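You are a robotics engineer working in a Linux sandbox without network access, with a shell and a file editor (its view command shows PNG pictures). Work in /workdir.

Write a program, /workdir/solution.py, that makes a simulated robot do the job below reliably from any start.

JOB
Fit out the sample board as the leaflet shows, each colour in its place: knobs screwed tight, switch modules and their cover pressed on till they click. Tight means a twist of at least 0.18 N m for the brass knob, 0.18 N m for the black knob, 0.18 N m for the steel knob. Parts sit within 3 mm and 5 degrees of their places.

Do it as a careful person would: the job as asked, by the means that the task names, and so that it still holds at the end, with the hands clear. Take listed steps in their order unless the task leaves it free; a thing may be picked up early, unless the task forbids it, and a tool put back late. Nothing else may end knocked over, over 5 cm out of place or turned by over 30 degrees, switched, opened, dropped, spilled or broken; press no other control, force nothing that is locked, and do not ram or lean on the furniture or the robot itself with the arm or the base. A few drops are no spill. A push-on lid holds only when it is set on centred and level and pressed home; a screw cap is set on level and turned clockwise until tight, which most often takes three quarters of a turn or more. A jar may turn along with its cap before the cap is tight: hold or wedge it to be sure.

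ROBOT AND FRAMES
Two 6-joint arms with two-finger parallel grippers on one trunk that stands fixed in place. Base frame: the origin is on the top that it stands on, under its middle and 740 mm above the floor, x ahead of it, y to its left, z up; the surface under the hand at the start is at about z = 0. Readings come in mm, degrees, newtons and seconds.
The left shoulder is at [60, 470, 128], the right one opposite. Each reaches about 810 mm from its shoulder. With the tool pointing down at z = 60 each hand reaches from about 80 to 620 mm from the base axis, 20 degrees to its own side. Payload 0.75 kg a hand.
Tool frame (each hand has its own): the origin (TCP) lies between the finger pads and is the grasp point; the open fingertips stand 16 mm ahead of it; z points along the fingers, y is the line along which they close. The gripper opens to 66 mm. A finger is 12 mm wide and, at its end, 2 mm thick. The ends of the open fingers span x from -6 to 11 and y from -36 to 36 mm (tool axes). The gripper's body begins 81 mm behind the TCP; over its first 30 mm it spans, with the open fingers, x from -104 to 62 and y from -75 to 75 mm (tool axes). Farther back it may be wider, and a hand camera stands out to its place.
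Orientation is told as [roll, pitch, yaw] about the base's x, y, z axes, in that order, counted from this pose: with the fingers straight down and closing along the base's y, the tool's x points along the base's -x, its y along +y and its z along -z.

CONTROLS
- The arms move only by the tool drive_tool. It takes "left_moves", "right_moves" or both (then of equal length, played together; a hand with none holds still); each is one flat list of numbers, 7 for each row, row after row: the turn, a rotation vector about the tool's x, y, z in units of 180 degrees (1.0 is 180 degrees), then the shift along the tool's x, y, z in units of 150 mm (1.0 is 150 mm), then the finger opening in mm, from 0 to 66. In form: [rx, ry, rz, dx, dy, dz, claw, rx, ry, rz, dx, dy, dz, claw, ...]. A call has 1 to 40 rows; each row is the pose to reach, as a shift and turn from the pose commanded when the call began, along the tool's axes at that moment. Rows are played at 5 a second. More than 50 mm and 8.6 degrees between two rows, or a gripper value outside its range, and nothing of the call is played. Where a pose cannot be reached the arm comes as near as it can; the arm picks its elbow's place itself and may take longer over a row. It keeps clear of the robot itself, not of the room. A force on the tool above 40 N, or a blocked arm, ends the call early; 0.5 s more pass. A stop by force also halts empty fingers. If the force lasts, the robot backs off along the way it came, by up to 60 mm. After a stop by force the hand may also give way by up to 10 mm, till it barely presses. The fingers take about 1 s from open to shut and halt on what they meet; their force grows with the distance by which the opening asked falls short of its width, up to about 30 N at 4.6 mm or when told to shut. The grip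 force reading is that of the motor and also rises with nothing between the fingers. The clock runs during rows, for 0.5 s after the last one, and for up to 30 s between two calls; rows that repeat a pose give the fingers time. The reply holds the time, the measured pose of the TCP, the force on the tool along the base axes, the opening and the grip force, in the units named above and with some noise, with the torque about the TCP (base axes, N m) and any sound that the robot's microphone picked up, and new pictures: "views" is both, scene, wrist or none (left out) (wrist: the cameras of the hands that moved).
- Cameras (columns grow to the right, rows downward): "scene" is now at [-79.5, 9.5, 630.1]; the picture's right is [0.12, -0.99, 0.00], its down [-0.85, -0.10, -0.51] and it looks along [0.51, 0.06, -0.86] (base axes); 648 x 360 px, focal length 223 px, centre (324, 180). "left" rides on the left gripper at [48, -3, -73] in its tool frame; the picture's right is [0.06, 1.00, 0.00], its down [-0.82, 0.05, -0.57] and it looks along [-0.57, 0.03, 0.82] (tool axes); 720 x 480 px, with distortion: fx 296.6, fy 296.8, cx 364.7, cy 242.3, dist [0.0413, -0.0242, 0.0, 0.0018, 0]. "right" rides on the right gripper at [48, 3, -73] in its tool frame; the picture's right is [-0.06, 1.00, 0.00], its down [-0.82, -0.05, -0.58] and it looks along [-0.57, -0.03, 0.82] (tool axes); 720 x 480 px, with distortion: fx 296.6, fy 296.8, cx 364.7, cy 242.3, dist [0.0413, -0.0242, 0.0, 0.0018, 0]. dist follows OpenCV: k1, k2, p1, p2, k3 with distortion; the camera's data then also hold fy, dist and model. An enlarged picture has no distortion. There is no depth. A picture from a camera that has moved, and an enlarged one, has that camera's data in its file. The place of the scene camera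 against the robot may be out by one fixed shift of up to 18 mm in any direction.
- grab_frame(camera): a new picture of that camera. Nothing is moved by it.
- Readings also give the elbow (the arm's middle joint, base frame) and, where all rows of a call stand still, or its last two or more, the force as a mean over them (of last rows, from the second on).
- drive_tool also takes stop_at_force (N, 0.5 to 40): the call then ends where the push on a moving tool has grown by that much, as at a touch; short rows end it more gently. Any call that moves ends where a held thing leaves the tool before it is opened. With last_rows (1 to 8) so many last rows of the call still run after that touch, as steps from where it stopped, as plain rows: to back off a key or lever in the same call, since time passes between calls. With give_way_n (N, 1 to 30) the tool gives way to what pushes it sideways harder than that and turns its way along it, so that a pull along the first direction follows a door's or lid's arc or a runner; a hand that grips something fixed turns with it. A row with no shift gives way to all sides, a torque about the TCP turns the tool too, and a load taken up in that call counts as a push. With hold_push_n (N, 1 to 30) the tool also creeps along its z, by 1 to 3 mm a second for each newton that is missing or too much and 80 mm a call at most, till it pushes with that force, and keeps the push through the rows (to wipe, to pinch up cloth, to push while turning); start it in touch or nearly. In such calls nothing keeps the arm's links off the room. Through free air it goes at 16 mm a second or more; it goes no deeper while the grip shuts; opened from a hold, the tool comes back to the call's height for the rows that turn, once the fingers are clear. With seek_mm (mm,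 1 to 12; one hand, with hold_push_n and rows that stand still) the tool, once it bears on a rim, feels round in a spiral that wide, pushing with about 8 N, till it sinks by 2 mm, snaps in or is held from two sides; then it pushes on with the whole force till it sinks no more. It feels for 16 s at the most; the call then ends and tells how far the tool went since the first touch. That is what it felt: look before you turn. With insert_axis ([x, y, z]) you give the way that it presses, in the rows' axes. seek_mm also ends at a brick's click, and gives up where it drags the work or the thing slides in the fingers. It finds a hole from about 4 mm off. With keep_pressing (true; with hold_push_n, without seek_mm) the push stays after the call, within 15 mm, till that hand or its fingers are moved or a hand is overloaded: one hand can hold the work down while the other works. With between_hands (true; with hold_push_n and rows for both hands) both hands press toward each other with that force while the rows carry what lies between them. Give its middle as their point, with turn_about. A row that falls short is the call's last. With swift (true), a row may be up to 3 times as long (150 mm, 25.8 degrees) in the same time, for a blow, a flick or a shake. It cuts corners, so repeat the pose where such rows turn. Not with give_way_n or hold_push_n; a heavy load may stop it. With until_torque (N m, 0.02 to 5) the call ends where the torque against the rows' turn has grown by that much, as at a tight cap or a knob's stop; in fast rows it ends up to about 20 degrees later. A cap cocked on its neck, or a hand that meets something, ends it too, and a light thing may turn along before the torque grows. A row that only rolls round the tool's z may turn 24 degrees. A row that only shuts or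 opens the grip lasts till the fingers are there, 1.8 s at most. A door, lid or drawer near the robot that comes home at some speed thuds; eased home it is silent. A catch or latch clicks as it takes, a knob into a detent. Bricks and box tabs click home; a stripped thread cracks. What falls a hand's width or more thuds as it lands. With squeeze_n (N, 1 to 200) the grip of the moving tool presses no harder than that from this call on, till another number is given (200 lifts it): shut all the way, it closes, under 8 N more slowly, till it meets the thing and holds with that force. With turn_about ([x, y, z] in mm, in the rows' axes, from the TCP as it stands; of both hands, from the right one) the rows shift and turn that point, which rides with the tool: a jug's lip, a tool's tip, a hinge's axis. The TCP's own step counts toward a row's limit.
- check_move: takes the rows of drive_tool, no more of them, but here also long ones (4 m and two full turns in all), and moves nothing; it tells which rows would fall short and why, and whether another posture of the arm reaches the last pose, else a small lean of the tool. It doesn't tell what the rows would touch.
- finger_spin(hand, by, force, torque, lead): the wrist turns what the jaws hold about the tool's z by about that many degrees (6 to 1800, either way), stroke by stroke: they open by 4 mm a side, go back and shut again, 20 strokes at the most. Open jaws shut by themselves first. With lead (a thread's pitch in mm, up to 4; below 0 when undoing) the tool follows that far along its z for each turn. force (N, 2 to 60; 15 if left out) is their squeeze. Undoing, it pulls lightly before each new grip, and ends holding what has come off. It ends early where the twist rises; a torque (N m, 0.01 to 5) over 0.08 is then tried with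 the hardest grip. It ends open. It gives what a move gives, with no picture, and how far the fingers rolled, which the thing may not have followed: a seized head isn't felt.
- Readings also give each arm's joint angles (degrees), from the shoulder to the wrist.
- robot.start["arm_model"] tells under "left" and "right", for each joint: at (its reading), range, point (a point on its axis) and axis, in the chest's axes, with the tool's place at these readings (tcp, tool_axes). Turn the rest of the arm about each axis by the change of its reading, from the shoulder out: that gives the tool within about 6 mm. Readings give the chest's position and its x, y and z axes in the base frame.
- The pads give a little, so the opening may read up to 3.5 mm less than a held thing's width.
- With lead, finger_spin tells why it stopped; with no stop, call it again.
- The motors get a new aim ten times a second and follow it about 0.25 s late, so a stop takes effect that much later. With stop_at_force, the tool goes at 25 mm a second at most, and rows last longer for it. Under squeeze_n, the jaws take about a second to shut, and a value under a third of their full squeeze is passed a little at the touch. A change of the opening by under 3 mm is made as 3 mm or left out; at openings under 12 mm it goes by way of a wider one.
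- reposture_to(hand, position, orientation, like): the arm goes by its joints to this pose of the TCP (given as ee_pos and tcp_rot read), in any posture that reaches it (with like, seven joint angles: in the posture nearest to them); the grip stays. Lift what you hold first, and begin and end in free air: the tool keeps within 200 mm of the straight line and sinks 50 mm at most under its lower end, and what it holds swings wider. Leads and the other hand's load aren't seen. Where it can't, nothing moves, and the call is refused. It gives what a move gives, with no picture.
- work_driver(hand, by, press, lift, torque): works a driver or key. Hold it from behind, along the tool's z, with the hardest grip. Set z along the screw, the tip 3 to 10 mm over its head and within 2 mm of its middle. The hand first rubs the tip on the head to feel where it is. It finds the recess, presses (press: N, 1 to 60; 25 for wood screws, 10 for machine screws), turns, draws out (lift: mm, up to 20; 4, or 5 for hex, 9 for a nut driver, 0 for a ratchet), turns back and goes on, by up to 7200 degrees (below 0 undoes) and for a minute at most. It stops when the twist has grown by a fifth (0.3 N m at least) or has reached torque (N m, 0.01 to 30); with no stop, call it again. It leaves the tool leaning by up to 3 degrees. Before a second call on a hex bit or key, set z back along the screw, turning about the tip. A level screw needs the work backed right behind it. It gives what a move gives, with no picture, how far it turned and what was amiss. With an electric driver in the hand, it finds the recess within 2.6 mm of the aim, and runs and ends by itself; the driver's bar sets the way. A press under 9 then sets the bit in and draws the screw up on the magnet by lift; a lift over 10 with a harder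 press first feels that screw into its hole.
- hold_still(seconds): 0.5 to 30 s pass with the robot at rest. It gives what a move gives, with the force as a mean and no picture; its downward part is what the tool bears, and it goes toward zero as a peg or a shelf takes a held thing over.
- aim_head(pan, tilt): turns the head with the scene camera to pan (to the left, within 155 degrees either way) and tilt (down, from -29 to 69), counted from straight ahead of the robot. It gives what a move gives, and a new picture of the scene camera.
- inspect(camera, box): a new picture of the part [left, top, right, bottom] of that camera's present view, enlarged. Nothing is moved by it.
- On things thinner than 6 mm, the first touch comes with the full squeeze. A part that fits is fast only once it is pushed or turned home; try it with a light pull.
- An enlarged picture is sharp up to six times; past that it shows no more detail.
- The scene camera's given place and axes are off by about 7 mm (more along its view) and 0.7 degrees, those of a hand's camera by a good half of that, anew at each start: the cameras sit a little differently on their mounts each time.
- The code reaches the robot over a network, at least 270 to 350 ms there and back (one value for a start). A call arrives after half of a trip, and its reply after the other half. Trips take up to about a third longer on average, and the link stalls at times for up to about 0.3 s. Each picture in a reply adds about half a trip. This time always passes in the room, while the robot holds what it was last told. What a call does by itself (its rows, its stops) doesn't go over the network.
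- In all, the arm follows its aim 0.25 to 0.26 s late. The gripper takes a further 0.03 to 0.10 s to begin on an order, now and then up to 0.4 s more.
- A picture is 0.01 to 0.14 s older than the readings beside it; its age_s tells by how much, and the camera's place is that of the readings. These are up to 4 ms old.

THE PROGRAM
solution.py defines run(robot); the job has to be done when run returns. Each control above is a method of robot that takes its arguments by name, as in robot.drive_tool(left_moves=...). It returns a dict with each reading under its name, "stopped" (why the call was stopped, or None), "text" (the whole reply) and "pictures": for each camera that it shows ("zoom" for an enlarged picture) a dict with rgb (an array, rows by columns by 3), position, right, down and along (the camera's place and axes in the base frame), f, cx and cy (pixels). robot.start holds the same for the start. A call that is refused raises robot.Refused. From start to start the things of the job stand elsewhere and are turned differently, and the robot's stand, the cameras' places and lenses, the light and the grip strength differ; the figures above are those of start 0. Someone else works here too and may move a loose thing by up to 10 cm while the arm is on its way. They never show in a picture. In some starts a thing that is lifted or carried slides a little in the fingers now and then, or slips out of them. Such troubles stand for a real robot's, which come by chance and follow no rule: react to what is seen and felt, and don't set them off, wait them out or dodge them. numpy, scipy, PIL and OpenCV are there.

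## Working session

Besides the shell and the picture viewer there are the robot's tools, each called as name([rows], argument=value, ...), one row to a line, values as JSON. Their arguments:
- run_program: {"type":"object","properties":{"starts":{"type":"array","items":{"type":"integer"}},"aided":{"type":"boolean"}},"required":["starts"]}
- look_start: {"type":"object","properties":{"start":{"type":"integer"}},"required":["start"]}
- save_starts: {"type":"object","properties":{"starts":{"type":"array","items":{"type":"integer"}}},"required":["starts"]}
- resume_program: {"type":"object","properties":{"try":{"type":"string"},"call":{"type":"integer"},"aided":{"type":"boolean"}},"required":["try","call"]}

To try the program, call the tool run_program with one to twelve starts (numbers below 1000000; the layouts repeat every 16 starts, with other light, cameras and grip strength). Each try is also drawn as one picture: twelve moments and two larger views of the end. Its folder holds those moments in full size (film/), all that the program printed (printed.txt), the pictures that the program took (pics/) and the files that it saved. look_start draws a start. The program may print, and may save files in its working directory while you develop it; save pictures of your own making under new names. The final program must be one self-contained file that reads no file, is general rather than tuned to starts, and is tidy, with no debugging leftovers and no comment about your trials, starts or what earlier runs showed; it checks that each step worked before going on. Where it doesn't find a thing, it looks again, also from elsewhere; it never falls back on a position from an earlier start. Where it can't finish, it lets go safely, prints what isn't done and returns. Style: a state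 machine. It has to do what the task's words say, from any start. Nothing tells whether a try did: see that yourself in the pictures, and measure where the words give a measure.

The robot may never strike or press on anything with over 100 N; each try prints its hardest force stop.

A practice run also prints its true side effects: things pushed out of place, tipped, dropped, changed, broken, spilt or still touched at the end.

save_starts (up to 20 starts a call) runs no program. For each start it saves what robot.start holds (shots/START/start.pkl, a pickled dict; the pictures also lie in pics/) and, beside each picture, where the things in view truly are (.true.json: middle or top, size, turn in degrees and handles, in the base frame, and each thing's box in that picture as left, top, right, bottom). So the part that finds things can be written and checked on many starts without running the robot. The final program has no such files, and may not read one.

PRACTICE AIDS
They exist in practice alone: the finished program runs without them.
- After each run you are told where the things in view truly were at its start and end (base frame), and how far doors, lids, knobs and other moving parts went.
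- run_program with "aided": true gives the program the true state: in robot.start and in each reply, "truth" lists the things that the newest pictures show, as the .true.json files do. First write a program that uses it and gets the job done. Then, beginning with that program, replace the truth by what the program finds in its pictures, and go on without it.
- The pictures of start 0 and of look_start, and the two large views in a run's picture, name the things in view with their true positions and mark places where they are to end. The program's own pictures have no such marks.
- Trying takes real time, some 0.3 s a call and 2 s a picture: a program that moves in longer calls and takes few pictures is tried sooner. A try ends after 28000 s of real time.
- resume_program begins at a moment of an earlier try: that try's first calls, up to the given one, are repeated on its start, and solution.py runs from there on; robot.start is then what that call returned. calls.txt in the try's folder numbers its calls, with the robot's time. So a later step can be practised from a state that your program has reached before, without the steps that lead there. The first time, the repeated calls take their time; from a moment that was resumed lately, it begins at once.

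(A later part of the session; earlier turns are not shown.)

```bash
cd /workdir && cat src/d_trail.py src/e_parts.py src/f_hand.py
```

```text
# ---------------------------------------------------------------------------------------------
# Finding a part that has fallen and may lie anyhow
# ---------------------------------------------------------------------------------------------

class Relief:
    """How high the known things reach round a spot."""

    REACH = 130

    def __init__(self, spot, board, blocks):
        self.corner = spot[:2] - self.REACH
        steps = np.arange(2 * self.REACH + 1.0)
        ground = grid(steps + self.corner[0], steps + self.corner[1], [0.0])
        x, y, _ = carry(inverse(board), ground).T
        height = BOARD_TOP * within(x, y, *BOARD_SIZE[:2])
        for column in COLUMNS:
            height[within(x - STONE_ROW, y - column, 52, 52) | within(x - DOOR_ROW, y - column, 102, 58)] = POCKET_FLOOR
        for block in blocks:
            if block.distance(spot) < 1.5 * self.REACH:
                height = np.maximum(height, 200 * (1 - block.entry(ground + 200 * UP, ground, 0.0)))
        self.height = height.reshape(len(steps), -1).astype(np.float32)

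    def at(self, points):
        return sample(self.height, (points[..., :2] - self.corner)[..., ::-1])

    def along_sight(self, eye, point, above):
        """Where the line from eye through point comes within some height of what lies under it."""
        levels = np.arange(100, -1, -1.0)[:, None]
        ray = eye + (point - eye) * (eye[2] - levels) / (eye[2] - point[2])
        return ray[np.argmax(ray[:, 2] <= self.at(ray) + above)]


def resting_poses(shape, tumble, relief, spot):
    """The poses in which a part that has made a tumble can lie near a spot, flat or propped up on something."""
    flat = shape.size[0] > 45
    reach, step = (32, 4) if shape.size[0] > 90 else (21, 3)
    places = spot * [1, 1, 0] + grid(span(reach, step), span(reach, step), [0])
    slopes = [np.eye(4)] + [turn_z(way) @ turn_y(angle) @ turn_z(-way) for angle in range(7, 43 if flat else 22, 7)
                            for way in range(0, 360, 30 if flat else 60)]
    upright = abs(tumble[2, 2]) > 0.99
    hull, poses = (shape.hull - shape.middle[:3, 3]) * [0.92, 0.92, 1], []
    for yaw in np.arange(0, (shape.period or 1) if upright else 360, 7.5 if flat else 15):
        turns = np.array([slope @ turn_z(yaw) @ tumble for slope in slopes])
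        points = hull @ turns[:, :3, :3].transpose(0, 2, 1)
        heights = (relief.at(points[:, None] + places[:, None]) - points[:, None, :, 2]).max(-1)
        chosen = heights < heights.min(0) + 0.3
        chosen[0] |= heights[0] < heights.min(0) + 8
        slope, place = np.nonzero(chosen)
        found = turns[slope]
        found[:, :3, 3] = places[place] + heights[slope, place, None] * UP
        poses.append(found @ inverse(shape.middle))
    return np.concatenate(poses)


def pose_scores(views, edges, poses, blur_mm):
    """How well the edges fit the pictures at each of many poses."""
    edges = edges.only(np.arange(0, len(edges.point), 1 + len(edges.point) // 110))
    back, places = poses[:, :3, :3].transpose(0, 2, 1), poses[:, None, :3, 3]
    points, along, scores = edges.point @ back + places, edges.along @ back, 0.0
    for view in views:
        seen = edges.facing((view.eye - places) @ poses[:, :3, :3])
        at = view.pixels(points)
        u, v = np.moveaxis(unit(view.pixels(points + 0.3 * along) - at), 2, 0)
        scale = view.focal[0] / np.linalg.norm(places.mean(0) - view.eye)
        ridges = sample(view.ridges(round(max(1.0, blur_mm * scale), 1)), at)
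        scores += ((ridges[..., 0] * (v * v - u * u) - ridges[..., 1] * 2 * u * v) * seen).sum(1) / (seen.sum(1) + 5)
    return scores


def best_apart(poses, scores, hull, count, apart):
    """The best poses among those whose hulls differ from each other's."""
    order = np.argsort(-scores)[:1500]
    points = hull @ poses[order, :3, :3].transpose(0, 2, 1) + poses[order, None, :3, 3]
    marks = np.hstack([points.mean(1), points.min(1), points.max(1)])
    kept, free = [], np.ones(len(order), bool)
    while free.any() and len(kept) < count:
        kept.append(free.argmax())
        free &= np.abs(marks - marks[kept[-1]]).max(1) > apart
    return poses[order[kept]]


def fit_fallen(views, part, relief, spot, blocks):
    """The pose, upright or not, that best explains what several views show about a spot."""
    shape, chance, fits = part.shape, np.random.default_rng(0), []
    middle, radius = shape.middle, np.linalg.norm(shape.size) / 2
    slacks = [part.wire.moved(np.eye(4), 1.2 if view.dist is None else 0.4) for view in views]
    for tumble in [np.eye(4)] + shape.tumbles:
        poses = resting_poses(shape, tumble, relief, spot)
        scores = np.concatenate([pose_scores(views, part.wire, some, 2.5)
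                                 for some in np.array_split(poses, 1 + len(poses) // 3000)])
        for count, size in ((40, 1.8), (20, 1.2), (10, 0.8)):
            sigma = size * np.repeat([1.0, math.degrees(1.2 / radius)], 3)
            nudges = [middle @ twist(nudge) @ inverse(middle) for nudge in chance.normal(0, sigma, (60, 6))]
            poses = (best_apart(poses, scores, shape.hull, count, 2 * size)[:, None] @ np.array([np.eye(4)] + nudges))
            poses = poses.reshape(-1, 4, 4)
            scores = pose_scores(views, part.wire, poses, size)
        for pose in best_apart(poses, scores, shape.hull, 4, 2.0):
            fit = refine(views, slacks, pose, pose, [3, 3, 3, 6, 6, 6], (4, 3, 2, 1.5), blocks)
            hull = carry(fit.pose @ middle, (shape.hull - middle[:3, 3]) * [0.8, 0.8, 1])
            gap = (hull[:, 2] - relief.at(hull)).min()
            fit.strength -= 0.04 * max(0.0, -gap - 2.5, gap - 4)
            fits.append(fit)
            dbg('     fallen', round(tilt_of(tumble)), fit.pose[:3, 3], round(tilt_of(fit.pose)), fit.support, fit.strength, fit.count, gap)
    return max(fits, key=lambda fit: fit.strength)


def behind(table, blocks, margin):
    """The part of a table map that the blocks fill in its picture."""
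    eye, points = table.views[0].eye, table.points.reshape(-1, 3)
    filled = np.zeros(len(points), bool)
    for block in blocks:
        filled |= block.hides(eye, eye + 1.04 * (points - eye), margin)
    return filled.reshape(table.valid.shape)


def odd_spots(table, before, part, on_board, explained):
    """Spots of a table map where there is something that nothing known explains, the likeliest for a part first.

    On the table that is whatever differs from the bare top, and on the board what has changed since before.
    """
    odd = ramp((np.abs(table.tone) / [0.25, 0.06, 0.06]).max(2), 0.6, 1.3)
    change = np.zeros_like(odd)
    if before is not None:
        ratio = cv2.GaussianBlur(np.log((table.rgb + 12) / (before.rgb + 12)), (0, 0), 0.7)
        change = ramp(np.abs(ratio - np.median(ratio[table.valid], 0)).max(2), 0.08, 0.25)
    likeness = colour_maps(table.tone)[part.finish]
    weight = np.where(behind(table, on_board, 3.0), change * (0.8 + 0.4 * likeness),
                      np.maximum(odd, likeness) * (0.3 + 0.5 * change + 0.4 * likeness))
    weight *= clear_of_robot(table) & ~behind(table, explained, 5.0)
    score = cv2.GaussianBlur(weight.astype(np.float32), (0, 0), 0.3 * part.shape.size[:2].mean() / table.STEP)
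    favour = 1.0
    if part.last_seen is not None:
        favour = 0.5 + np.exp(-np.linalg.norm(table.points[..., :2] - part.last_seen[:2, 3], axis=2) / 120)
    spots, peaks = [], (score == cv2.dilate(score, np.ones((15, 15), np.uint8))) & (score > 0.12)
    for point in table.points[peaks][np.argsort(-(score * favour)[peaks])]:
        if all(np.linalg.norm(point - spot) > 30 for spot in spots):
            spots.append(point)
    return spots


# ---------------------------------------------------------------------------------------------
# The parts
# ---------------------------------------------------------------------------------------------

TOPPLED = 50.0


class Part:
    """A part, its place in the board's frame, and what is known of where it is."""

    def __init__(self, name, shape, finish, x, y, z):
        self.name, self.shape, self.finish = name, shape, finish
        self.edges, self.wire = (KNOB_OUTLINE, KNOB_OUTLINE) if finish == "black" else (shape.edges, shape.wire)
        self.place = shift(x, y, z)
        self.pose = self.last_seen = None
        self.placed = self.fastened = self.done = False
        self.failures, self.astray = 0, False

    def edges_at(self, pose):
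        return self.edges if tilt_of(pose) < TOPPLED else self.wire

    def lose(self, pose):
        """Notes that the part may lie anyhow, somewhere about pose."""
        self.pose, self.last_seen, self.astray = None, pose, True
        self.placed = self.fastened = self.done = False


def parts_in_order():
    """The parts in the order of the leaflet's steps, each with its place."""
    stones = zip(("marble", "granite", "limestone", "terrazzo"), ("white", "speckled", "tan", "pink"), COLUMNS)
    knobs = zip(("brass", "black", "steel"), ("gold", "black", "white"), COLUMNS)
    return ([Part(f"{name} sample", STONE, finish, STONE_ROW, y, POCKET_FLOOR) for name, finish, y in stones]
            + [Part(f"{finish} door", DOOR, finish, DOOR_ROW, y, POCKET_FLOOR)
               for finish, y in zip(("blue", "white", "green"), COLUMNS)]
            + [Part(f"{name} knob", KNOB, finish, DOOR_ROW + HOLE_X, y, POCKET_FLOOR + DOOR.height)
               for name, finish, y in knobs]
            + [Part(f"{name} switch module", MODULE, "white", DOOR_ROW + side * MODULE_PITCH / 2, COLUMNS[3],
                    FRAME_TOP - 15) for name, side in (("far", 1), ("near", -1))]
            + [Part("switch cover", COVER, "gold", DOOR_ROW, COLUMNS[3], BOARD_TOP)])


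# ---------------------------------------------------------------------------------------------
# The hand's own shape
# ---------------------------------------------------------------------------------------------

FINGERTIP = 16.0
WIDE_OPEN = 66.0


def on_finger(points, opening, side):
    """Points of a finger, given with y outward from its pad, in the hand's frame."""
    return (np.array(points, float) + [0, opening / 2, 0]) * [1, side, 1]


def finger_edges(opening):
    """The outline of both fingers as the hand's camera sees it."""
    outline = [((4.52, 0, 16.07), (-1.69, -0.06, 15.93), (0, 0, 1)),
               ((-1.97, -0.14, 15.95), (-14.98, 3.56, -19.93), (-1, -1, 0)),
               ((7.99, 1.81, 15.29), (13.34, 13.91, -11.51), (0.5, 1, 0.5))]
    return Edges.join([line(*on_finger([start, end], opening, side), np.multiply(out, [1, side, 1]), -UP, -UP, 0.9,
                            DARK_INSIDE, 0.9) for side in (-1, 1) for start, end, out in outline])


def mask_fingers(view, hand, opening):
    """Marks the part of a hand camera's picture that its fingers fill."""
    outline = [(-18.3, 4.5, -29), (-2, 0, 16), (4.5, 0, 16), (8, 2, 16), (15.3, 18.2, -20), (16, 22, -27)]
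    cover = np.zeros(view.open.shape, np.uint8)
    for side in (-1, 1):
        at = view.pixels(carry(hand, on_finger(outline, opening, side)))
        far = [at[-1] + [side * 900, 0], at[-1] + [side * 900, 900], at[0] + 2 * (at[0] - at[1])]
        cv2.fillPoly(cover, [np.vstack([at, far]).round().astype(np.int32)], 1)
    view.open *= 1 - cv2.dilate(cover, np.ones((11, 11), np.uint8))


def fit_mount(pictures, openings, nominal):
    """Where the camera truly sits on the hand, from pictures of the empty fingers."""
    views = [View(picture, nominal) for picture in pictures]
    edges, moves = [finger_edges(opening) for opening in openings], grid(span(9, .6), span(9, .6), span(14, 1), [0])
    bonus = sum(edge_scores(view, shown, np.eye(4), moves, 3.0) for view, shown in zip(views[1:], edges[1:]))
    fit = max((refine(views, edges, pose, np.eye(4), [6, 6, 8, 0.25, 0.25, 0.25], (8, 5, 3, 2, 1.5))
               for pose in search(views[0], edges[0], np.eye(4), moves, 3.0, 4, bonus=bonus)),
              key=lambda found: found.strength)
    return inverse(fit.pose) @ nominal, fit.support


def finger_points(opening):
    sections = [(16, -2, 5, 2), (8, -5, 8, 5), (0, -8, 10, 9), (-10, -12, 12, 14), (-22, -16, 15, 22),
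                (-40, -22, 22, 40), (-60, -25, 25, 42)]
    corners = [(x, y, z) for z, low, high, thick in sections for x in (low, high) for y in (0, thick)]
    return np.vstack([on_finger(corners, opening, side) for side in (-1, 1)])


BODY_POINTS = np.vstack([grid(np.linspace(-104, 62, 6), np.linspace(-75, 75, 5), [-81, -111]),
                         grid([-104, -20, 70], [-60, 0, 60], [-150]), grid([35, 70], [-22, 22], [-62])])


PINCH = shift(z=FINGERTIP - 3) @ turn_x(90)


def fit_held(view, edges, hand, pose, turning):
    """Fits a part between the fingers. It can only have slid along the pads and turned about the closing line."""
    pivot = hand @ PINCH
    inside = inverse(pivot) @ pose
    edges, slides = edges.moved(inside), (span(9, 0.8), np.arange(-3, 10, 1.5), [0])
    fit = refine([view], edges, pivot, pivot, [0.6, 0.6, 0.3, 0.3, 0.3, 0.5], (3, 2, 1.5))
    for most in (12, 36) if turning else (0,):
        if most < 20 or fit.support < 0.65:
            slid = locate(view, edges, pivot, [4, 4, 0.3, 0.3, 0.3, 2 + most / 4], grid(*slides, span(most, 2)), 2.0, keep=6)
            fit = slid if slid.strength > fit.strength + 0.06 else fit
    fit.pose = fit.pose @ inside
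    return fit
```

```bash
cd /workdir && cat src/g_arm.py src/h_plan.py
```

```text
# ---------------------------------------------------------------------------------------------
# The arms
# ---------------------------------------------------------------------------------------------

class Setback(Exception):
    """A step did not work out."""


class Link:
    """The robot, with its newest readings and the number of clicks that it has heard."""

    def __init__(self, robot):
        self.robot, self.last, self.clicks = robot, robot.start, 0

    def call(self, name, **arguments):
        try:
            reply = getattr(self.robot, name)(**arguments)
        except self.robot.Refused as refusal:
            raise Setback(f"{name} was refused: {refusal}") from refusal
        if "left_ee_pos" in reply:
            self.last = reply
        self.clicks += any(word in str(reply.get("heard")) for word in ("snap", "click"))
        return reply


class Arm:
    """One arm. Joint values are those that the motors report; hand poses are the true ones on the table.

    The joints are soft and stick, so each is aimed beyond its goal by what friction and weight hold back.
    """

    UPPER, BEND, FOREARM, WRIST, SHOULDER_HEIGHT = 305.92, 11.22, 300.0, 199.75, 128.0
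    LOWEST = np.array([-170, -100, 18, -170, -100, -170])
    HIGHEST = np.array([170, 66, 170, 170, 122, 170])
    STIFFNESS = np.array([3900, 3900, 4500, 1400, 1400, 700])  # N mm for each degree
    CLOSE_ENOUGH = np.array([0.02, 0.03, 0.03, 0.12, 0.12, 0.2])
    LEARNING = np.array([0.7, 0.7, 0.7, 0.3, 0.3, 0.4])

    def __init__(self, link, side):
        self.link, self.side = link, side
        self.sign = 1 if side == "left" else -1
        self.shoulder = np.r_[SHOULDERS[side], self.SHOULDER_HEIGHT]
        self.nominal_mount = inverse(self.reading) @ camera_pose(link.last["pictures"][side])
        self.mount = self.nominal_mount
        self.set_errors(np.zeros(18))
        self.aim, self.way, self.trim = self.joints, np.ones(6), np.zeros((2, 6))
        self.claw = WIDE_OPEN
        self.load = self.held = self.width = None
        self.lost_aim, self.parked = True, False

    # Kinematics

    def set_errors(self, errors):
        self.errors, self.base, self.tool = errors, twist(errors[6:12]), twist(errors[12:18])

    def chain(self, joints):
        """Pose of the tool, and places of elbow and wrist, of an ideal arm."""
        swing, upper, lower = np.radians([joints[0], joints[1] + self.BEND, joints[1] + joints[2]])
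        ahead = np.array([math.cos(swing), math.sin(swing), 0])
        elbow = self.shoulder + self.UPPER * (ahead * math.sin(upper) + UP * math.cos(upper))
        wrist = elbow + self.FOREARM * (ahead * math.sin(lower) + UP * math.cos(lower))
        pose = (turn_z(joints[0]) @ turn_y(joints[1] + joints[2]) @ turn_z(joints[3]) @ turn_y(joints[4])
                @ turn_z(joints[5]))
        pose[:3, 3] = wrist + self.WRIST * pose[:3, 2]
        return pose, elbow, wrist

    def fold(self, radius, height):
        """Shoulder and elbow angles that bring the wrist there, or as near as it gets."""
        cosine = (radius ** 2 + height ** 2 - self.UPPER ** 2 - self.FOREARM ** 2) / (2 * self.UPPER * self.FOREARM)
        bend = math.acos(np.clip(cosine, -1, 1))
        upper = math.atan2(radius, height) - math.atan2(math.sin(bend), self.UPPER / self.FOREARM + math.cos(bend))
        return math.degrees(upper) - self.BEND, math.degrees(bend) + self.BEND

    def unchain(self, pose):
        x, y, z = pose[:3, 3] - self.WRIST * pose[:3, 2] - self.shoulder
        swing, (shoulder, elbow) = math.degrees(math.atan2(y, x)), self.fold(math.hypot(x, y), z)
        rest = (turn_z(swing) @ turn_y(shoulder + elbow))[:3, :3].T @ pose[:3, :3]
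        return np.r_[swing, shoulder, elbow, np.degrees([math.atan2(rest[1, 2], rest[0, 2]), math.acos(rest[2, 2]),
                                                         math.atan2(rest[2, 1], -rest[2, 0])])]

    def hand_at(self, joints):
        return self.base @ self.chain(joints + self.errors[:6])[0] @ self.tool

    def solve(self, hand):
        """The joint values for a pose of the hand, or None if it is out of reach."""
        ideal = self.unchain(inverse(self.base) @ hand @ inverse(self.tool))
        joints = ideal - self.errors[:6]
        joints[5] = wrap(joints[5])
        inside = (joints >= self.LOWEST).all() and (joints <= self.HIGHEST).all() and ideal[2] > self.BEND + 5
        return joints if inside and abs(joints[3]) < 80 else None

    def need(self, hand):
        joints = self.solve(hand)
        if joints is None:
            raise Setback(f"a pose is out of the {self.side} hand's reach")
        return joints

    def to_polar(self, joints):
        x, y, z = self.chain(joints)[2] - self.shoulder
        return np.array([joints[0], math.hypot(x, y), z, joints[3], joints[1] + joints[2] + joints[4], joints[5]])

    def from_polar(self, polar):
        shoulder, elbow = self.fold(polar[1], polar[2])
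        return np.array([polar[0], shoulder, elbow, polar[3], polar[4] - shoulder - elbow, polar[5]])

    # Readings

    @property
    def reading(self):
        last = self.link.last
        turn = Rotation.from_euler("xyz", last[self.side + "_tcp_rot"], degrees=True).as_matrix()
        return frame(turn, last[self.side + "_ee_pos"]) @ FLIP

    @property
    def joints(self):
        return self.unchain(self.reading)

    @property
    def hand(self):
        return self.hand_at(self.joints)

    @property
    def opening(self):
        return self.link.last[self.side + "_gripper_width"]

    @property
    def resistance(self):
        """The torque against a clockwise turn of the hand, in N m."""
        return -float(np.dot(self.link.last[self.side + "_ft_torque"], self.reading[:3, 2]))

    @property
    def force(self):
        return np.array(self.link.last[self.side + "_contact_force"])

    def holds(self, width):
        return abs(self.opening - width + 1.2) < 3.5

    def picture(self):
        return self.link.call("grab_frame", camera=self.side)["pictures"][self.side]

    def look(self):
        self.play([self.aim] * 2)
        view = View(self.picture(), self.hand @ self.mount)
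        mask_fingers(view, self.hand, self.opening)
        return view

    # Moving

    def lead(self, joints, way):
        """How far ahead of each joint its aim has to be while it turns one way or the other."""
        reach = self.to_polar(joints)[1] / 1000
        rising = np.array([0.3, 0.14 - 0.97 * reach, -0.1, 0.12, 0.14, 0.33]) + self.trim[0]
        falling = np.array([-0.3, 0.57 - 5.17 * reach, -1.1, -0.12, -0.14, -0.33]) + self.trim[1]
        return np.where(way > 0, rising, np.where(way < 0, falling, (rising + falling) / 2))

    def flex(self, joints, force):
        """The further lead that makes the hand push with a force, given along the base axes."""
        here = self.chain(joints)[0][:3, 3]
        levers = np.array([self.chain(joints + 0.01 * axis)[0][:3, 3] - here for axis in np.eye(6)]) * 100
        return np.degrees(levers @ force) / self.STIFFNESS

    def rows(self, aims, start):
        origin, rows = inverse(self.chain(start)[0]), []
        for aim in aims:
            move = untwist(origin @ self.chain(aim)[0])
            rows += [float(value) for value in (*move[3:] / 180, *move[:3] / 150, self.claw)]
        return {self.side + "_moves": rows}

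    def play(self, aims, **options):
        """Sends aims to the motors, cut into rows that the robot accepts."""
        steps = [self.aim]
        for aim in aims:
            move, change = offset(self.chain(aim)[0], self.chain(steps[-1])[0]), np.abs(aim - steps[-1])
            turn = max(np.linalg.norm(move[3:]), change[5]) / (8 if change[:5].any() or options else 20)
            steps += list(np.linspace(steps[-1], aim, 2 + int(max(np.linalg.norm(move[:3]) / 45, turn)))[1:])
        self.parked = False
        for chunk in np.array_split(steps[1:], 1 + (len(steps) - 2) // 40):
            reply = self.link.call("drive_tool", views="none", **self.rows(chunk, self.aim), **options)
            self.aim = chunk[-1]
            if reply["stopped"]:
                self.forget_aim()
                if options and "torque" in reply["stopped"]:
                    break
                raise Setback(f"the {self.side} arm was stopped: {reply['stopped']}")
        if self.load is not None and not self.holds(self.width):
            raise Setback(f"the {self.load.name} slipped out")
        return reply

    def roll(self, angle, rest=0, **options):
        """Turns the last joint alone, clockwise as seen from behind the hand."""
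        self.way[5] = np.sign(angle)
        return self.play([self.aim + [0, 0, 0, 0, 0, angle]] * (1 + rest), **options)

    def relax(self):
        """Stops pushing, pulling and twisting."""
        self.play([self.joints + self.lead(self.joints, np.zeros(6))])

    def forget_aim(self):
        """After a move that the robot ended or steered itself, the aim is known only roughly."""
        self.aim, self.lost_aim = self.joints + self.lead(self.joints, np.zeros(6)), True

    def restore_aim(self):
        """Makes the aim known again by naming a pose outright. Needs free air."""
        if self.lost_aim:
            self.aim = self.joints + self.lead(self.joints, np.zeros(6))
            self.reposture(self.aim, like=self.link.last[self.side + "_joint angles"])

    def reposture(self, joints, **options):
        pose = self.chain(joints)[0]
        angles = Rotation.from_matrix((pose @ FLIP)[:3, :3]).as_euler("xyz", degrees=True)
        reply = self.link.call("reposture_to", hand=self.side, position=pose[:3, 3].tolist(),
                               orientation=angles.tolist(), **options)
        self.aim, self.lost_aim = joints, False
        if reply["stopped"]:
            self.forget_aim()
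            raise Setback(f"the {self.side} arm was stopped: {reply['stopped']}")

    def follow(self, path, push=0.0, rest=2, learn=True):
        """Runs through a path of joint values, pushing down with some force."""
        aims, before = [], self.joints
        moved = np.zeros(6, bool)
        for joints in path:
            turning = np.abs(joints - before) > self.CLOSE_ENOUGH
            self.way = np.where(turning, np.sign(joints - before), self.way)
            before, moved = np.where(turning, joints, before), moved | turning
            aim = joints + self.lead(joints, self.way)
            aims.append(aim + self.flex(joints, -push * UP) if push else np.where(moved, aim, self.aim))
        reply = self.play(aims + aims[-1:] * rest)
        if learn and not push:
            change = self.LEARNING * moved * np.clip(path[-1] - self.joints, -1, 1)
            self.trim = np.clip(self.trim + [change * (self.way > 0), change * (self.way < 0)], -2, 2)
        return reply

    def glide(self, start, end, pace):
        """A path that starts and ends gently and covers pace mm a row at most."""
        first, last = self.to_polar(start), self.to_polar(end)
        change = np.abs(last - first)
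        length = math.hypot(math.radians(change[0]) * max(first[1], last[1]), change[1], change[2]) + 3 * change[3:5].sum()
        turn = abs(last[5] - first[5] - last[0] + first[0]) + change[3:5].sum()
        count = int(max(length / pace, turn / 7)) + 2
        speeds = np.minimum(np.minimum(np.arange(count) + 1, count - np.arange(count)), 2.5)
        return [self.from_polar(first + share * (last - first)) for share in np.cumsum(speeds) / speeds.sum()]

    def move(self, hand, pace=12.0, **options):
        return self.follow(self.glide(self.joints, self.need(hand), pace), **options)

    def within_reach(self, hand):
        """That pose, or one drawn in toward the shoulder just as far as it takes."""
        inward = unit(self.shoulder - hand[:3, 3]) * [1, 1, 0]
        for distance in range(0, 240, 4):
            joints = self.solve(shift(*(distance * inward)) @ hand)
            if joints is not None and joints[2] > self.LOWEST[2] + 2:
                return shift(*(distance * inward)) @ hand
        return hand

    def settle(self, hand, within_mm, within_degrees=1.0, tries=4, sag=None):
        """Corrects the hand's pose by the readings until the fingertips are close enough to where they belong."""
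        tips = shift(z=FINGERTIP + 8)
        for attempt in range(tries + 1):
            error = offset(self.hand @ tips, hand @ tips)
            dbg('   settle', attempt, error, self.need(hand) - self.joints)
            if (math.hypot(*error[:2]) < within_mm and abs(error[2]) < (sag or within_mm)
                    and np.abs(error[3:]).max() < within_degrees):
                return True
            if attempt < tries:
                self.move(hand, 8.0)
        return False

    def grip(self, opening, rows=4):
        self.claw = float(np.clip(opening, 0, WIDE_OPEN))
        return self.play([self.aim] * rows)

    # Keeping clear

    def gaps(self, path, blocks, opening=None, load=None):
        """For each block, how near the fingers with their load come to it, and how near the rest of the arm."""
        front = finger_points(self.claw if opening is None else opening)
        if load is not None:
            front = np.vstack([front, load])
        hands = [self.hand_at(joints) for joints in path]
        forearms = np.vstack([np.linspace(*self.chain(joints)[1:], 8) for joints in path])
        front, body = (np.vstack([carry(hand, points) for hand in hands]) for points in (front, BODY_POINTS))
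        return np.array([[block.distance(front).min(),
                          min(block.distance(body).min(), block.distance(forearms).min() - 45)] for block in blocks])

    def load_points(self):
        if self.load is None:
            return None
        length, width, height = self.load.shape.size
        return carry(self.held, grid(np.linspace(-length / 2, length / 2, 2 + int(length / 14)),
                                     np.linspace(-width / 2, width / 2, 2 + int(width / 14)), [0, height]))

    def travel(self, end, blocks):
        """Goes to the joint values end on the lowest route that keeps clear of the blocks."""
        start, load = self.joints, self.load_points()
        wanted = np.minimum(np.minimum(self.gaps([start], blocks, load=load), self.gaps([end], blocks, load=load)) - 2,
                            [16, 25])
        first, last = self.to_polar(start), self.to_polar(end)
        best = None
        routes = grid([0, 40, 80, 130, 190], [0, 10, 25, 45, 80, 130])
        for drawn_in, rise in [(None, None), *routes[np.argsort(routes @ [1, 1 if load is None else 4])]]:
            stops = [start]
            for polar in () if rise is None else (first, last):
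                level = max(first[2], last[2]) + rise
                radius = min(polar[1], max(first[1], last[1]) - drawn_in, math.sqrt(600 ** 2 - level ** 2))
                stops.append(self.from_polar(np.r_[polar[0], max(radius, min(polar[1], 230)), level, polar[3:]]))
            stops.append(end)
            legs = [(a, b) for a, b in zip(stops, stops[1:]) if np.abs(a - b).max() > 0.05] or [(start, end)]
            probe = [joints for a, b in legs for joints in self.glide(a, b, 15)]
            short = (wanted - self.gaps(probe, blocks, load=load)).max()
            if best is None or short < best[0]:
                best = short, legs
            if short <= 0:
                break
        dbg('  travel', self.side, 'short', best[0], len(best[1]), drawn_in, rise)
        if best[0] > 12:
            raise Setback(f"no clear route for the {self.side} hand")
        pace = 34 if load is None else 24
        self.follow([joints for a, b in best[1] for joints in self.glide(a, b, pace)])

    def accepts(self, hands):
        """Whether the robot itself finds these poses in reach, one after the other."""
        path = [self.need(hand) for hand in hands]
        way = self.glide(self.joints, path[0], 80)
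        path = way[::1 + len(way) // 30] + path
        return "fall short" not in self.link.call("check_move", **self.rows(path, self.aim))["text"]


# ---------------------------------------------------------------------------------------------
# Choosing grasps
# ---------------------------------------------------------------------------------------------

HOVER = 45.0
MOST_LEAN = 42.0
TABLE_BLOCK = Block(shift(300, 0, -100), (3000, 3000, 100))
POLE_BLOCKS = [Block(shift(*POLE), (108, 108, 12)), Block(shift(*POLE), (76, 76, 60)),
               Block(shift(*POLE) @ turn_y(-9), (50, 50, 600))]
BASE_BLOCKS = [Block(planar(*shoulder, 0, yaw), size) for shoulder in SHOULDERS.values() for yaw in (0, 45, 90, 135)
               for size in ((215, 89, 20), (140, 58, 105))]


def upright_grip(shape):
    """The hand's pose in a part's frame when it holds the part from straight above."""
    return shift(z=shape.height - shape.grip_depth + FINGERTIP) @ FLIP


class Grasp:
    """A way to take a part. grip is the hand's pose in the part's frame, and hold is that once the pads have aligned it."""

    def __init__(self, arm, shape, spin, lean, aside, spare):
        self.arm, self.spin, self.lean = arm, spin, lean
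        self.width = shape.size[0 if spin % 180 else 1]
        self.opening = min(self.width + spare, WIDE_OPEN)
        pads = shift(z=shape.height - shape.grip_depth + 5)
        place, pitch = turn_z(spin) @ shift(*aside) @ pads, turn_y(lean[1]) @ inverse(pads) @ upright_grip(shape)
        self.grip, self.hold = place @ turn_x(lean[0]) @ pitch, place @ pitch

    def hand(self, pose, back=0.0):
        return pose @ self.grip @ shift(z=-back)

    def rests(self, shape, spot):
        """Poses in which it can leave the part on a spot: upright if it can, else a quarter turn nearer to that."""
        steep = max(0.0, abs(self.lean[1]) - MOST_LEAN)
        if steep > 13 and spot[2, 3] > 0:
            return []
        turns, steep = ((0, 180, 90, 270), steep) if steep <= 13 else (range(0, 360, 60), max(90.0, steep))
        pose = turn_y(-math.copysign(steep, self.lean[1])) @ turn_z(-self.spin) @ inverse(shape.middle)
        return [spot @ planar(0, 0, -carry(pose, shape.hull)[:, 2].min(), turn) @ pose for turn in turns]


def awkwardness(arm, hands, opening, blocks):
    """How tight or strained a straight approach is; None if it cannot be done."""
    path = [arm.solve(hand) for hand in hands]
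    if any(joints is None for joints in path) or np.ptp([joints[5] for joints in path]) > 90:
        return None
    near = [block for block in blocks if block.distance(hands[0][:3, 3]) < 330]
    gaps = arm.gaps(path, near + [TABLE_BLOCK], opening)
    fingers, body = gaps[:-1, 0].min(initial=99), gaps[:, 1].min()
    if fingers < 0.5 or body < 6 or gaps[-1, 0] < 1:
        return None
    stretch = max(0.0, 42 - min(joints[2] for joints in path))
    wound = max(0.0, abs(path[0][5]) - 150)
    return 3 * max(0.0, 7 - fingers) + 0.7 * max(0.0, 30 - body) + 0.5 * stretch + 0.4 * wound


def leans_for(shape, pose):
    """The rolls and pitches against a part with which a hand may take it to a stopover."""
    if tilt_of(pose) > TOPPLED:
        return [(0, side * pitch) for side in (-1, 1) for pitch in (30, 38, 46, 54, 70, 90, 128, 136, 144)]
    rolls = {KNOB: (0,), COVER: (-4, 0, 4)}.get(shape, (-8, 0, 8))
    return [(roll, pitch) for roll in rolls for pitch in range(-30, 31, 10) if roll or pitch]


def ranked_grasps(arm, shape, pose, blocks, leans):
    """The grasps that an arm can make on a part, with their costs, the best first."""
    spins = range(0, 360, 20 if shape is KNOB else 90 if shape is STONE or tilt_of(pose) > TOPPLED else 180)
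    variants = [(0, (0, 0, 0), 16), (6, (0, 0, 0), 9), (10, (0, 0, 3), 12), (14, (0, 0, -3), 12)]
    variants += [(16, (side * shape.size[0] / 5, 0, 0), 12) for side in (-1, 1) if shape is not KNOB]
    found = []
    for spin in spins:
        for lean in leans:
            for penalty, aside, spare in variants:
                grasp = Grasp(arm, shape, spin, lean, aside, spare)
                hand = grasp.hand(pose)
                if (grasp.opening < grasp.width + 8 or tilt_of(hand @ FLIP) > MOST_LEAN + 8 or arm.solve(hand) is None
                        or abs(hand[2, 1]) > (0.65 if tilt_of(pose) < TOPPLED else 0.3)):
                    break
                cost = awkwardness(arm, [grasp.hand(pose, back) for back in (0, 15, HOVER)], grasp.opening, blocks)
                if cost is not None:
                    heading = abs(wrap(yaw_of(hand @ FLIP)))
                    found.append((cost + penalty + 1.5 * abs(lean[0]) + 0.4 * abs(lean[1]) + heading / 60, grasp))
                    if cost < 6:
                        break
    return sorted(found, key=lambda pair: pair[0])
```

```bash
cd /workdir && cat src/i_shop.py src/j_plan.py
```

```text
# ---------------------------------------------------------------------------------------------
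# The workshop
# ---------------------------------------------------------------------------------------------

PARK = (300.0, 520.0, 280.0)
PROUD = {KNOB: 4.5, MODULE: 1.0, COVER: 1.0}


class Workshop:
    """What is known of the table, and the ways to look at it."""

    def __init__(self, robot):
        self.link = Link(robot)
        self.arms = [Arm(self.link, side) for side in ("left", "right")]
        self.parts = parts_in_order()
        self.board = self.leaflet = self.scene_error = self.table = None

    def blocks(self, without=None):
        """Everything that a hand has to keep clear of."""
        fittings = [Block(self.board @ shift(DOOR_ROW + HOLE_X, y, BOARD_TOP), (7, 7, STUD_TOP - BOARD_TOP))
                    for y in COLUMNS[:3]] + [Block(self.board @ shift(DOOR_ROW, COLUMNS[3]), (94, 46, FRAME_TOP))]
        parts = [Block(self.pose_of(part), part.shape.size) for part in self.parts
                 if part is not without and (part.placed or part.pose is not None)]
        return [board_block(self.board), *fittings, *parts, *leaflet_blocks(self.leaflet), *POLE_BLOCKS, *BASE_BLOCKS]

    def other(self, arm):
        return self.arms[arm is self.arms[0]]

    def pose_of(self, part):
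        return self.board @ part.place if part.placed else part.pose

    def board_edges(self, board, without=None):
        """The edges of the board and of the parts in it, and the blocks that hide some of them."""
        placed = [part for part in self.parts if part.placed and part is not without]
        tops = [part.shape.edges.only(part.shape.edges.point[:, 2] > part.shape.height - 0.5).moved(part.place, 0.4)
                for part in placed if part.shape is not KNOB]
        blocks = [block for part in placed for block in solid_blocks(part.shape, board @ part.place, -3.2)]
        blocks += [Block(part.pose, part.shape.size) for part in self.parts
                   if not part.placed and part.pose is not None and part is not without]
        return Edges.join([BOARD_EDGES] + tops), blocks

    # The scene camera

    def scene_view(self, picture):
        return View(picture, (np.eye(4) if self.scene_error is None else self.scene_error) @ camera_pose(picture))

    def zoom(self, overview, point, share):
        """An enlarged view about a point; share tells its half width as a share of the focal length."""
        size = np.array(overview.rgb.shape[1::-1])
        half = np.minimum(share * overview.focal[0] / size[0], 0.5) * size
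        middle = np.clip(overview.pixels(np.array(point, float)), half, size - half)
        box = [int(value) for value in (*(middle - half), *(middle + half))]
        return self.scene_view(self.link.call("inspect", camera="scene", box=box)["pictures"]["zoom"])

    def scene_views(self):
        """An overview and six enlarged tiles of the table."""
        overview = self.scene_view(self.link.call("grab_frame", camera="scene")["pictures"]["scene"])
        return [overview] + [self.zoom(overview, (x, y, 10), share)
                             for x, share in ((560, 0.40), (330, 0.48), (90, 0.56)) for y in (310, -310)]

    def board_blocks(self):
        return [board_block(self.board)] + [Block(self.pose_of(part), part.shape.size)
                                            for part in self.parts if part.placed]

    def survey_board(self, views):
        """Finds the board. The first time, that also tells how the scene camera is off."""
        edges, _ = self.board_edges(np.eye(4))
        first = self.scene_error is None
        sigma = [30, 30, 12, 1, 1, 4] if first else [30, 30, 0.5, 0.1, 0.1, 4]
        if self.board is not None:
            fit = refine(views[1:], edges, self.board, self.board, sigma, (4, 3, 2, 1.5))
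            change = offset(fit.pose, self.board)
            dbg('survey board still', change, fit.support)
            if fit.support > 0.6 and np.linalg.norm(change[:2]) < 3.5 and abs(change[5]) < 1:
                return
        fit = find_board(TableMap(views), edges, sigma)
        dbg('survey board', untwist(fit.pose), fit.support)
        if fit.support < 0.45:
            raise Setback("the board is not to be seen")
        self.board = levelled(fit.pose, 0)
        if first:
            self.scene_error = self.board @ inverse(fit.pose)
            for view in views:
                view.pose = self.scene_error @ view.pose

    def survey(self):
        """Parks both arms and finds the board, the leaflet and the parts that stand on the table. Gives its map."""
        for arm in self.arms:
            self.park(arm)
        views = self.scene_views()
        self.survey_board(views)
        self.leaflet = find_leaflet(views, self.leaflet)
        table, masks = TableMap(views), self.board_blocks()
        loose = [part for part in self.parts if not part.placed]
        found = sight_parts(table, loose, masks, masks[:1] + leaflet_blocks(self.leaflet))
        for part in loose:
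            if part.pose is not None:
                part.last_seen = part.pose
            part.pose = found[part].pose if part in found and not part.astray else None
            if part not in found or part.last_seen is None or np.linalg.norm(offset(found[part].pose, part.last_seen)[:2]) > 5: dbg('  ', part.name, part in found and (untwist(found[part].pose)[[0, 1, 5]], found[part].score))
        return table

    def explained(self):
        return leaflet_blocks(self.leaflet) + [Block(part.pose, part.shape.size) for part in self.parts
                                               if not part.placed and part.pose is not None]

    # The hand cameras

    def fit_mounts(self):
        for arm in self.arms:
            pictures, openings = [], []
            for opening in (26.0, WIDE_OPEN):
                arm.grip(opening, 6)
                pictures.append(arm.picture())
                openings.append(arm.opening)
            mount, support = fit_mount(pictures, openings, arm.nominal_mount)
            dbg('mount', arm.side, untwist(mount @ inverse(arm.nominal_mount)), support)
            if support < 0.5:
                raise Setback(f"the {arm.side} fingers are not to be made out")
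            arm.mount = mount

    def lookout(self, arm, pose):
        """Joint values for a hand that looks down from a pose, or from nearer its shoulder; None if there are none."""
        for _ in range(9):
            joints = arm.solve(pose)
            if joints is not None and joints[2] > 40 and arm.gaps([joints], self.blocks(), WIDE_OPEN).min() > 25:
                return joints
            pose = shift(*(-20 * unit(pose[:2, 3] - arm.shoulder[:2]))) @ pose
        return None

    def calibration_poses(self, arm):
        """Poses from which a hand sees much of the board, from different sides and distances."""
        toward = unit(self.board[:2, 3] - arm.shoulder[:2])
        heading = math.degrees(math.atan2(toward[1], toward[0]))
        spots = [(-70, 70, 170, 0), (-70, 0, 100, 25), (-80, 130, 95, -25), (30, 130, 105, -85), (50, 90, 125, -125)]
        poses = [self.board @ planar(x, arm.sign * y, z, arm.sign * yaw) @ FLIP for x, y, z, yaw in spots]
        poses.append(planar(*(arm.shoulder[:2] + 270 * toward), 150, heading) @ turn_y(-12) @ FLIP)
        return [joints for joints in (self.lookout(arm, pose) for pose in poses) if joints is not None]

    def views_of(self, arm, spot):
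        """Looks at a spot from several sides with one hand's camera."""
        toward, views = spot[:2] - arm.shoulder[:2], []
        heading = math.degrees(math.atan2(toward[1], toward[0]))
        self.park(self.other(arm))
        arm.claw = WIDE_OPEN
        for turn, height in ((-60, 75), (0, 110), (60, 75), (130, 90), (-130, 90)):
            joints = self.lookout(arm, planar(*spot[:2], spot[2] + height, heading + turn) @ shift(-15) @ FLIP)
            if joints is not None and len(views) < 3:
                arm.travel(joints, self.blocks() + [Block(shift(*spot[:2]), (90, 90, spot[2] + 25))])
                views.append(arm.look())
        return views

    def calibrate(self):
        """Learns, from views of the board, how each hand's true pose differs from its readings."""
        shots, board = [], self.board
        for arm in self.arms:
            for joints in self.calibration_poses(arm):
                arm.travel(joints, self.blocks())
                view, known = arm.look(), sum(shot[0] is arm for shot in shots)
                if known:
                    moves, blur, sigma = grid(span(18, 2), span(18, 2), span(10, 5), span(3, 1.5)), 4, [15, 15, 15, 3, 3, 3]
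                else:
                    moves, blur, sigma = grid(span(48, 4), span(48, 4), span(24, 8), span(9, 3)), 7, [30, 30, 30, 6, 6, 6]
                fit = locate(view, BOARD_EDGES, board, sigma, moves, blur, keep=3 if known else 8)
                dbg('cal', arm.side, untwist(inverse(board) @ fit.pose), fit.support, fit.count, fit.spread(sigma))
                dbg_fit('cal', view, BOARD_EDGES, fit.pose)
                if fit.support > 0.7 and fit.count > 80:
                    shots.append((arm, arm.joints, inverse(fit.pose) @ arm.hand))
                    board = self.fit_errors(shots)
            if sum(shot[0] is arm for shot in shots) < 3:
                raise Setback(f"the {arm.side} hand does not see the board well enough")
            self.park(arm)
        change = board @ inverse(self.board)
        self.board, self.scene_error = board, change @ self.scene_error
        self.leaflet = None if self.leaflet is None else change @ self.leaflet
        for part in self.parts:
            part.pose = None if part.pose is None else change @ part.pose

    def fit_errors(self, shots):
        """Fits the board's place and each arm's errors to hand poses that were measured against the board."""
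        usual = np.r_[[3.0] * 6, 1.5, 1.5, 1.5, 0.15, 0.15, 0.15, 0.7, 0.4, 1.0, 0.25, 0.25, 0.25]

        def residuals(values):
            board, errors = self.board @ planar(values[0], values[1], 0, values[2]), []
            for index, arm in enumerate(self.arms):
                arm.set_errors(values[3 + 18 * index:21 + 18 * index])
            for arm, joints, hand in shots:
                ahead = shift(z=hand[2, 3] - BOARD_TOP)
                errors.append(offset(arm.hand_at(joints) @ ahead, board @ hand @ ahead) / [.6, .6, .6, .15, .15, .15])
            return np.r_[np.concatenate(errors), values / np.r_[12, 12, 0.7, usual, usual]]

        values = least_squares(residuals, np.zeros(39), loss="soft_l1", f_scale=2.0).x
        dbg('   errors', values[:3], shots[-1][0].errors, np.abs(residuals(values)[:6 * len(shots)]).max())
        residuals(values)
        return self.board @ planar(values[0], values[1], 0, values[2])

    def park(self, arm):
        if not arm.parked:
            joints = arm.unchain(shift(PARK[0], arm.sign * PARK[1], PARK[2]) @ FLIP)
            if self.board is None:
                arm.reposture(joints)
            else:
                arm.travel(joints, self.blocks())
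            arm.parked = True

    def hiding(self, part, pose):
        """The things near a pose that may hide some of a part that lies there."""
        low = carry(pose, part.shape.hull)[:, 2].min()
        return [block for block in self.blocks(part) if block.distance(pose[:3, 3]) < 120
                and block.pose[2, 3] + block.half[2] > low + 8]

    def see_part(self, view, part, reach):
        """Fits a part that lies within reach of where it is thought to."""
        shape, pose, near = part.shape, part.pose, self.hiding(part, part.pose)
        about = shift(*(pose @ shape.middle)[:3, 3])
        edges, level = part.edges_at(pose).moved(inverse(about) @ pose), tilt_of(pose) < 2.5
        moves = grid(span(reach, 1.5), span(reach, 1.5), [0], span(15, 3) if shape.period or not level else [0])
        sigma = [10, 10, 1.0, 0.4, 0.4, 10] if level else [10, 10, 1.5, 2, 2, 10]
        fit = locate(view, edges, about, sigma, moves, 3.5, near)
        dbg('  see', part.name, untwist(inverse(about) @ fit.pose), fit.support, fit.strength, fit.count)
        dbg_fit('part', view, edges, fit.pose, near)
        fit.pose = fit.pose @ inverse(about) @ pose
        return fit

    def see_held(self, view, arm):
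        """Updates where the part sits between the fingers; tells if it could be made out."""
        part, prior = arm.load, arm.hand @ arm.held
        edges = part.edges if tilt_of(arm.held @ FLIP) < 35 else part.wire
        fit = fit_held(View(view.picture, view.pose), edges, arm.hand, prior, part.shape is not KNOB)
        dbg('  held', 'change', untwist(inverse(arm.hand) @ fit.pose @ inverse(arm.held)), fit.support, fit.strength, fit.count)
        dbg_fit('held', view, edges, fit.pose)
        if fit.support > 0.45:
            arm.held = inverse(arm.hand) @ fit.pose
        return fit.support > 0.45

    def see_board(self, view, arm, prior, about, without=None):
        """The board's pose as this arm would have it near the point about (in the board's frame)."""
        edges, blocks = self.board_edges(prior, without)
        if arm.load is not None:
            blocks += solid_blocks(arm.load.shape, arm.hand @ arm.held, 2.0)
        edges, start = edges.moved(inverse(about)), prior @ about
        edges = edges.only(np.linalg.norm(edges.point[:, :2], axis=1) < 220)
        sigma = [1.0, 1.0, 1.0, 0.2, 0.2, 0.3]
        fit = refine([view], edges, start, start, sigma, (4, 3, 2, 1.5), blocks)
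        if fit.support < 0.6 and view.visible(edges.moved(start), blocks).sum() > 40:
            sigma = [5, 5, 2, 0.3, 0.3, 1.5]
            fit = locate(view, edges, start, sigma, grid(span(8, 1), span(8, 1), span(3, 3), span(1, 1)), 3.0, blocks)
            if fit.support < 0.55 or fit.spread(sigma)[:2].max() > 0.6:
                dbg_fit('board', view, edges, start, blocks)
                raise Setback("the board is not where it was")
        dbg('  board', untwist(inverse(start) @ fit.pose), fit.support, fit.count, fit.spread(sigma))
        dbg_fit('board', view, edges, fit.pose, blocks)
        self.board = levelled(fit.pose @ inverse(about), 0)
        return fit.pose @ inverse(about)

    def sits(self, view, part, board):
        """Whether a picture shows a part in its place; one that is not yet fastened stands a little proud."""
        proud = 0.0 if part.fastened else PROUD.get(part.shape, 0.0)
        expected, shape = board @ part.place @ shift(z=proud), part.shape
        edges = part.edges.only(part.edges.point[:, 2] > shape.height / 2)
        blocks = [Block(board @ other.place, other.shape.size - 2) for other in self.parts
                  if other.placed and other is not part and other.shape is not COVER]
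        fit = refine([view], edges, expected, expected, [0.7, 0.7, 1 + proud / 2, 0.7, 0.7, 1], (5, 3, 2, 1.5), blocks)
        error = untwist(inverse(expected) @ fit.pose)
        dbg('  sits', part.name, error, fit.support, fit.strength, fit.count)
        dbg_fit('part', view, edges, fit.pose, blocks)
        return (fit.support > (0.45 if shape is KNOB else 0.6) and math.hypot(*error[:2]) < 2.2 and abs(error[2]) < 2.2 + proud
                and np.abs(error[3:]).max() < 3)


ENTRY = {STONE: BOARD_TOP, DOOR: STUD_TOP, KNOB: STUD_TOP, MODULE: FRAME_TOP, COVER: FRAME_TOP + 5}
STRAIGHT = [(0, 0)]


def by_cost(ways):
    return sorted(ways, key=lambda way: way[0])


class Planner(Workshop):
    """Works out which hand takes a part, how, and where it rests the part if it needs a new grasp."""

    def place_cost(self, arm, part, spin):
        """How awkward it is for an arm to put a part in its place, gripped at the given spin."""
        grip = self.board @ part.place @ turn_z(spin) @ upright_grip(part.shape)
        hands = [shift(z=height) @ grip for height in (0, ENTRY[part.shape] + 10 - part.place[2, 3])]
        blocks = leaflet_blocks(self.leaflet) + POLE_BLOCKS
        cost = awkwardness(arm, hands, min(part.shape.size[1] + 12, WIDE_OPEN), blocks)
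        if cost is None:
            return None
        return cost + (abs(arm.solve(grip)[5] + 50) / 20 if part.shape is KNOB else 10 if spin else 0)

    def arm_for_place(self, part, *arms):
        """The arm and the spin of its hand that suit a part's place best."""
        spins = range(-180, 180, 30) if part.shape is KNOB else (0, 180)
        ways = [(self.place_cost(arm, part, spin), arm, spin) for arm in arms or self.arms for spin in spins]
        ways = [way for way in ways if way[0] is not None]
        if not ways:
            raise Setback(f"the place of the {part.name} is out of reach")
        return by_cost(ways)[0][1:]

    def ways_to_place(self, part, pose):
        """Grasps with which an arm can take a part from pose straight to its place."""
        ways = []
        for arm in self.arms:
            costs = {spin: self.place_cost(arm, part, spin) for spin in (0, 180)}
            if any(cost is not None for cost in costs.values()):
                for cost, grasp in ranked_grasps(arm, part.shape, pose, self.blocks(part), STRAIGHT):
                    more = costs[grasp.spin if part.shape is DOOR else 0]
                    if more is not None:
                        ways.append((cost + more, grasp, None))
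        return by_cost(ways)

    def stopovers(self, part):
        """Level spots where a part can rest for a new grasp, as (cost, pose)."""
        blocks, radius = self.blocks(part), math.hypot(*part.shape.size[:2]) / 2
        spots = []
        if part.shape is STONE:
            spots += [(2.0, self.board @ shift(-12, (a + b) / 2, BOARD_TOP)) for a, b in zip(COLUMNS, COLUMNS[1:])]
        elif part.shape is not COVER:
            spots += [(0.0, self.board @ stone.place @ shift(z=STONE.height)) for stone in self.parts[:4] if stone.placed]
        places = grid(np.arange(120, 520, 20.0), np.arange(-400, 401, 20.0), [8.0])
        room = np.min([block.distance(places) for block in blocks], 0) - radius
        for aim in ([150, 0], [330, -300], [330, 300]):
            cost = np.linalg.norm(places[:, :2] - aim, axis=1) / 40 + np.maximum(0, 35 - room) / 2 + 1e3 * (room < 14)
            spots += [(3 + cost[i], planar(*places[i, :2], 0, yaw_of(self.board))) for i in np.argsort(cost)[:2]
                      if cost[i] < 1e3]
        return spots

    def onward_cost(self, part, pose):
        """How awkward the next grasp on a part that is left in some pose will be; None if there is none."""
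        if tilt_of(pose) < TOPPLED:
            ways = self.ways_to_place(part, levelled(pose, pose[2, 3]))
        else:
            ways = by_cost([(cost + 60,) for arm in self.arms for cost, _ in
                            ranked_grasps(arm, part.shape, pose, self.blocks(part), [(0, -54), (0, 54)])])
        return ways[0][0] if ways else None

    def ways_to_rest(self, part, grasp, hold, spot):
        """The poses in which a part that is held so can be left on a spot, with their costs."""
        ways, blocks = [], self.blocks(part)
        for down in grasp.rests(part.shape, spot):
            cost = awkwardness(grasp.arm, [shift(z=height) @ down @ hold for height in (0, 25)], grasp.opening, blocks)
            if cost is not None:
                ways.append((cost + 0.3 * tilt_of(down) + abs(wrap(yaw_of(down @ hold @ FLIP))) / 90, down))
        return by_cost(ways)

    def ways_by_stopover(self, part):
        """Grasps that bring a part to a spot where it can be taken anew, with the pose in which it is left there."""
        blocks, spots, ways = self.blocks(part), self.stopovers(part), []
        for arm in self.arms:
            firsts = ranked_grasps(arm, part.shape, part.pose, blocks, STRAIGHT)[:4]
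            if not firsts or firsts[0][0] > 15:
                firsts += ranked_grasps(arm, part.shape, part.pose, blocks, leans_for(part.shape, part.pose))[:8]
            for base_cost, spot in spots:
                base_cost += 20 + np.linalg.norm(spot[:2, 3] - part.pose[:2, 3]) / 150
                rests = by_cost([(base_cost + cost + more, grasp, down) for cost, grasp in firsts
                                 for more, down in self.ways_to_rest(part, grasp, grasp.hold, spot)])
                for cost, grasp, down in rests[:6 if tilt_of(part.pose) > TOPPLED else 2]:
                    onward = self.onward_cost(part, down)
                    if onward is not None:
                        ways.append((cost + onward, grasp, down))
        return by_cost(ways)

    def spots_for_load(self, grasp):
        """The poses in which an arm can leave what it holds, the nearest first."""
        arm, ways = grasp.arm, []
        for base_cost, spot in self.stopovers(arm.load):
            for cost, down in self.ways_to_rest(arm.load, grasp, inverse(arm.held), spot):
                move = offset(down, arm.hand @ arm.held)
                ways.append((base_cost + cost + np.linalg.norm(move[:3]) / 50 + abs(move[5]) / 30, down))
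        return [down for _, down in by_cost(ways)]
```

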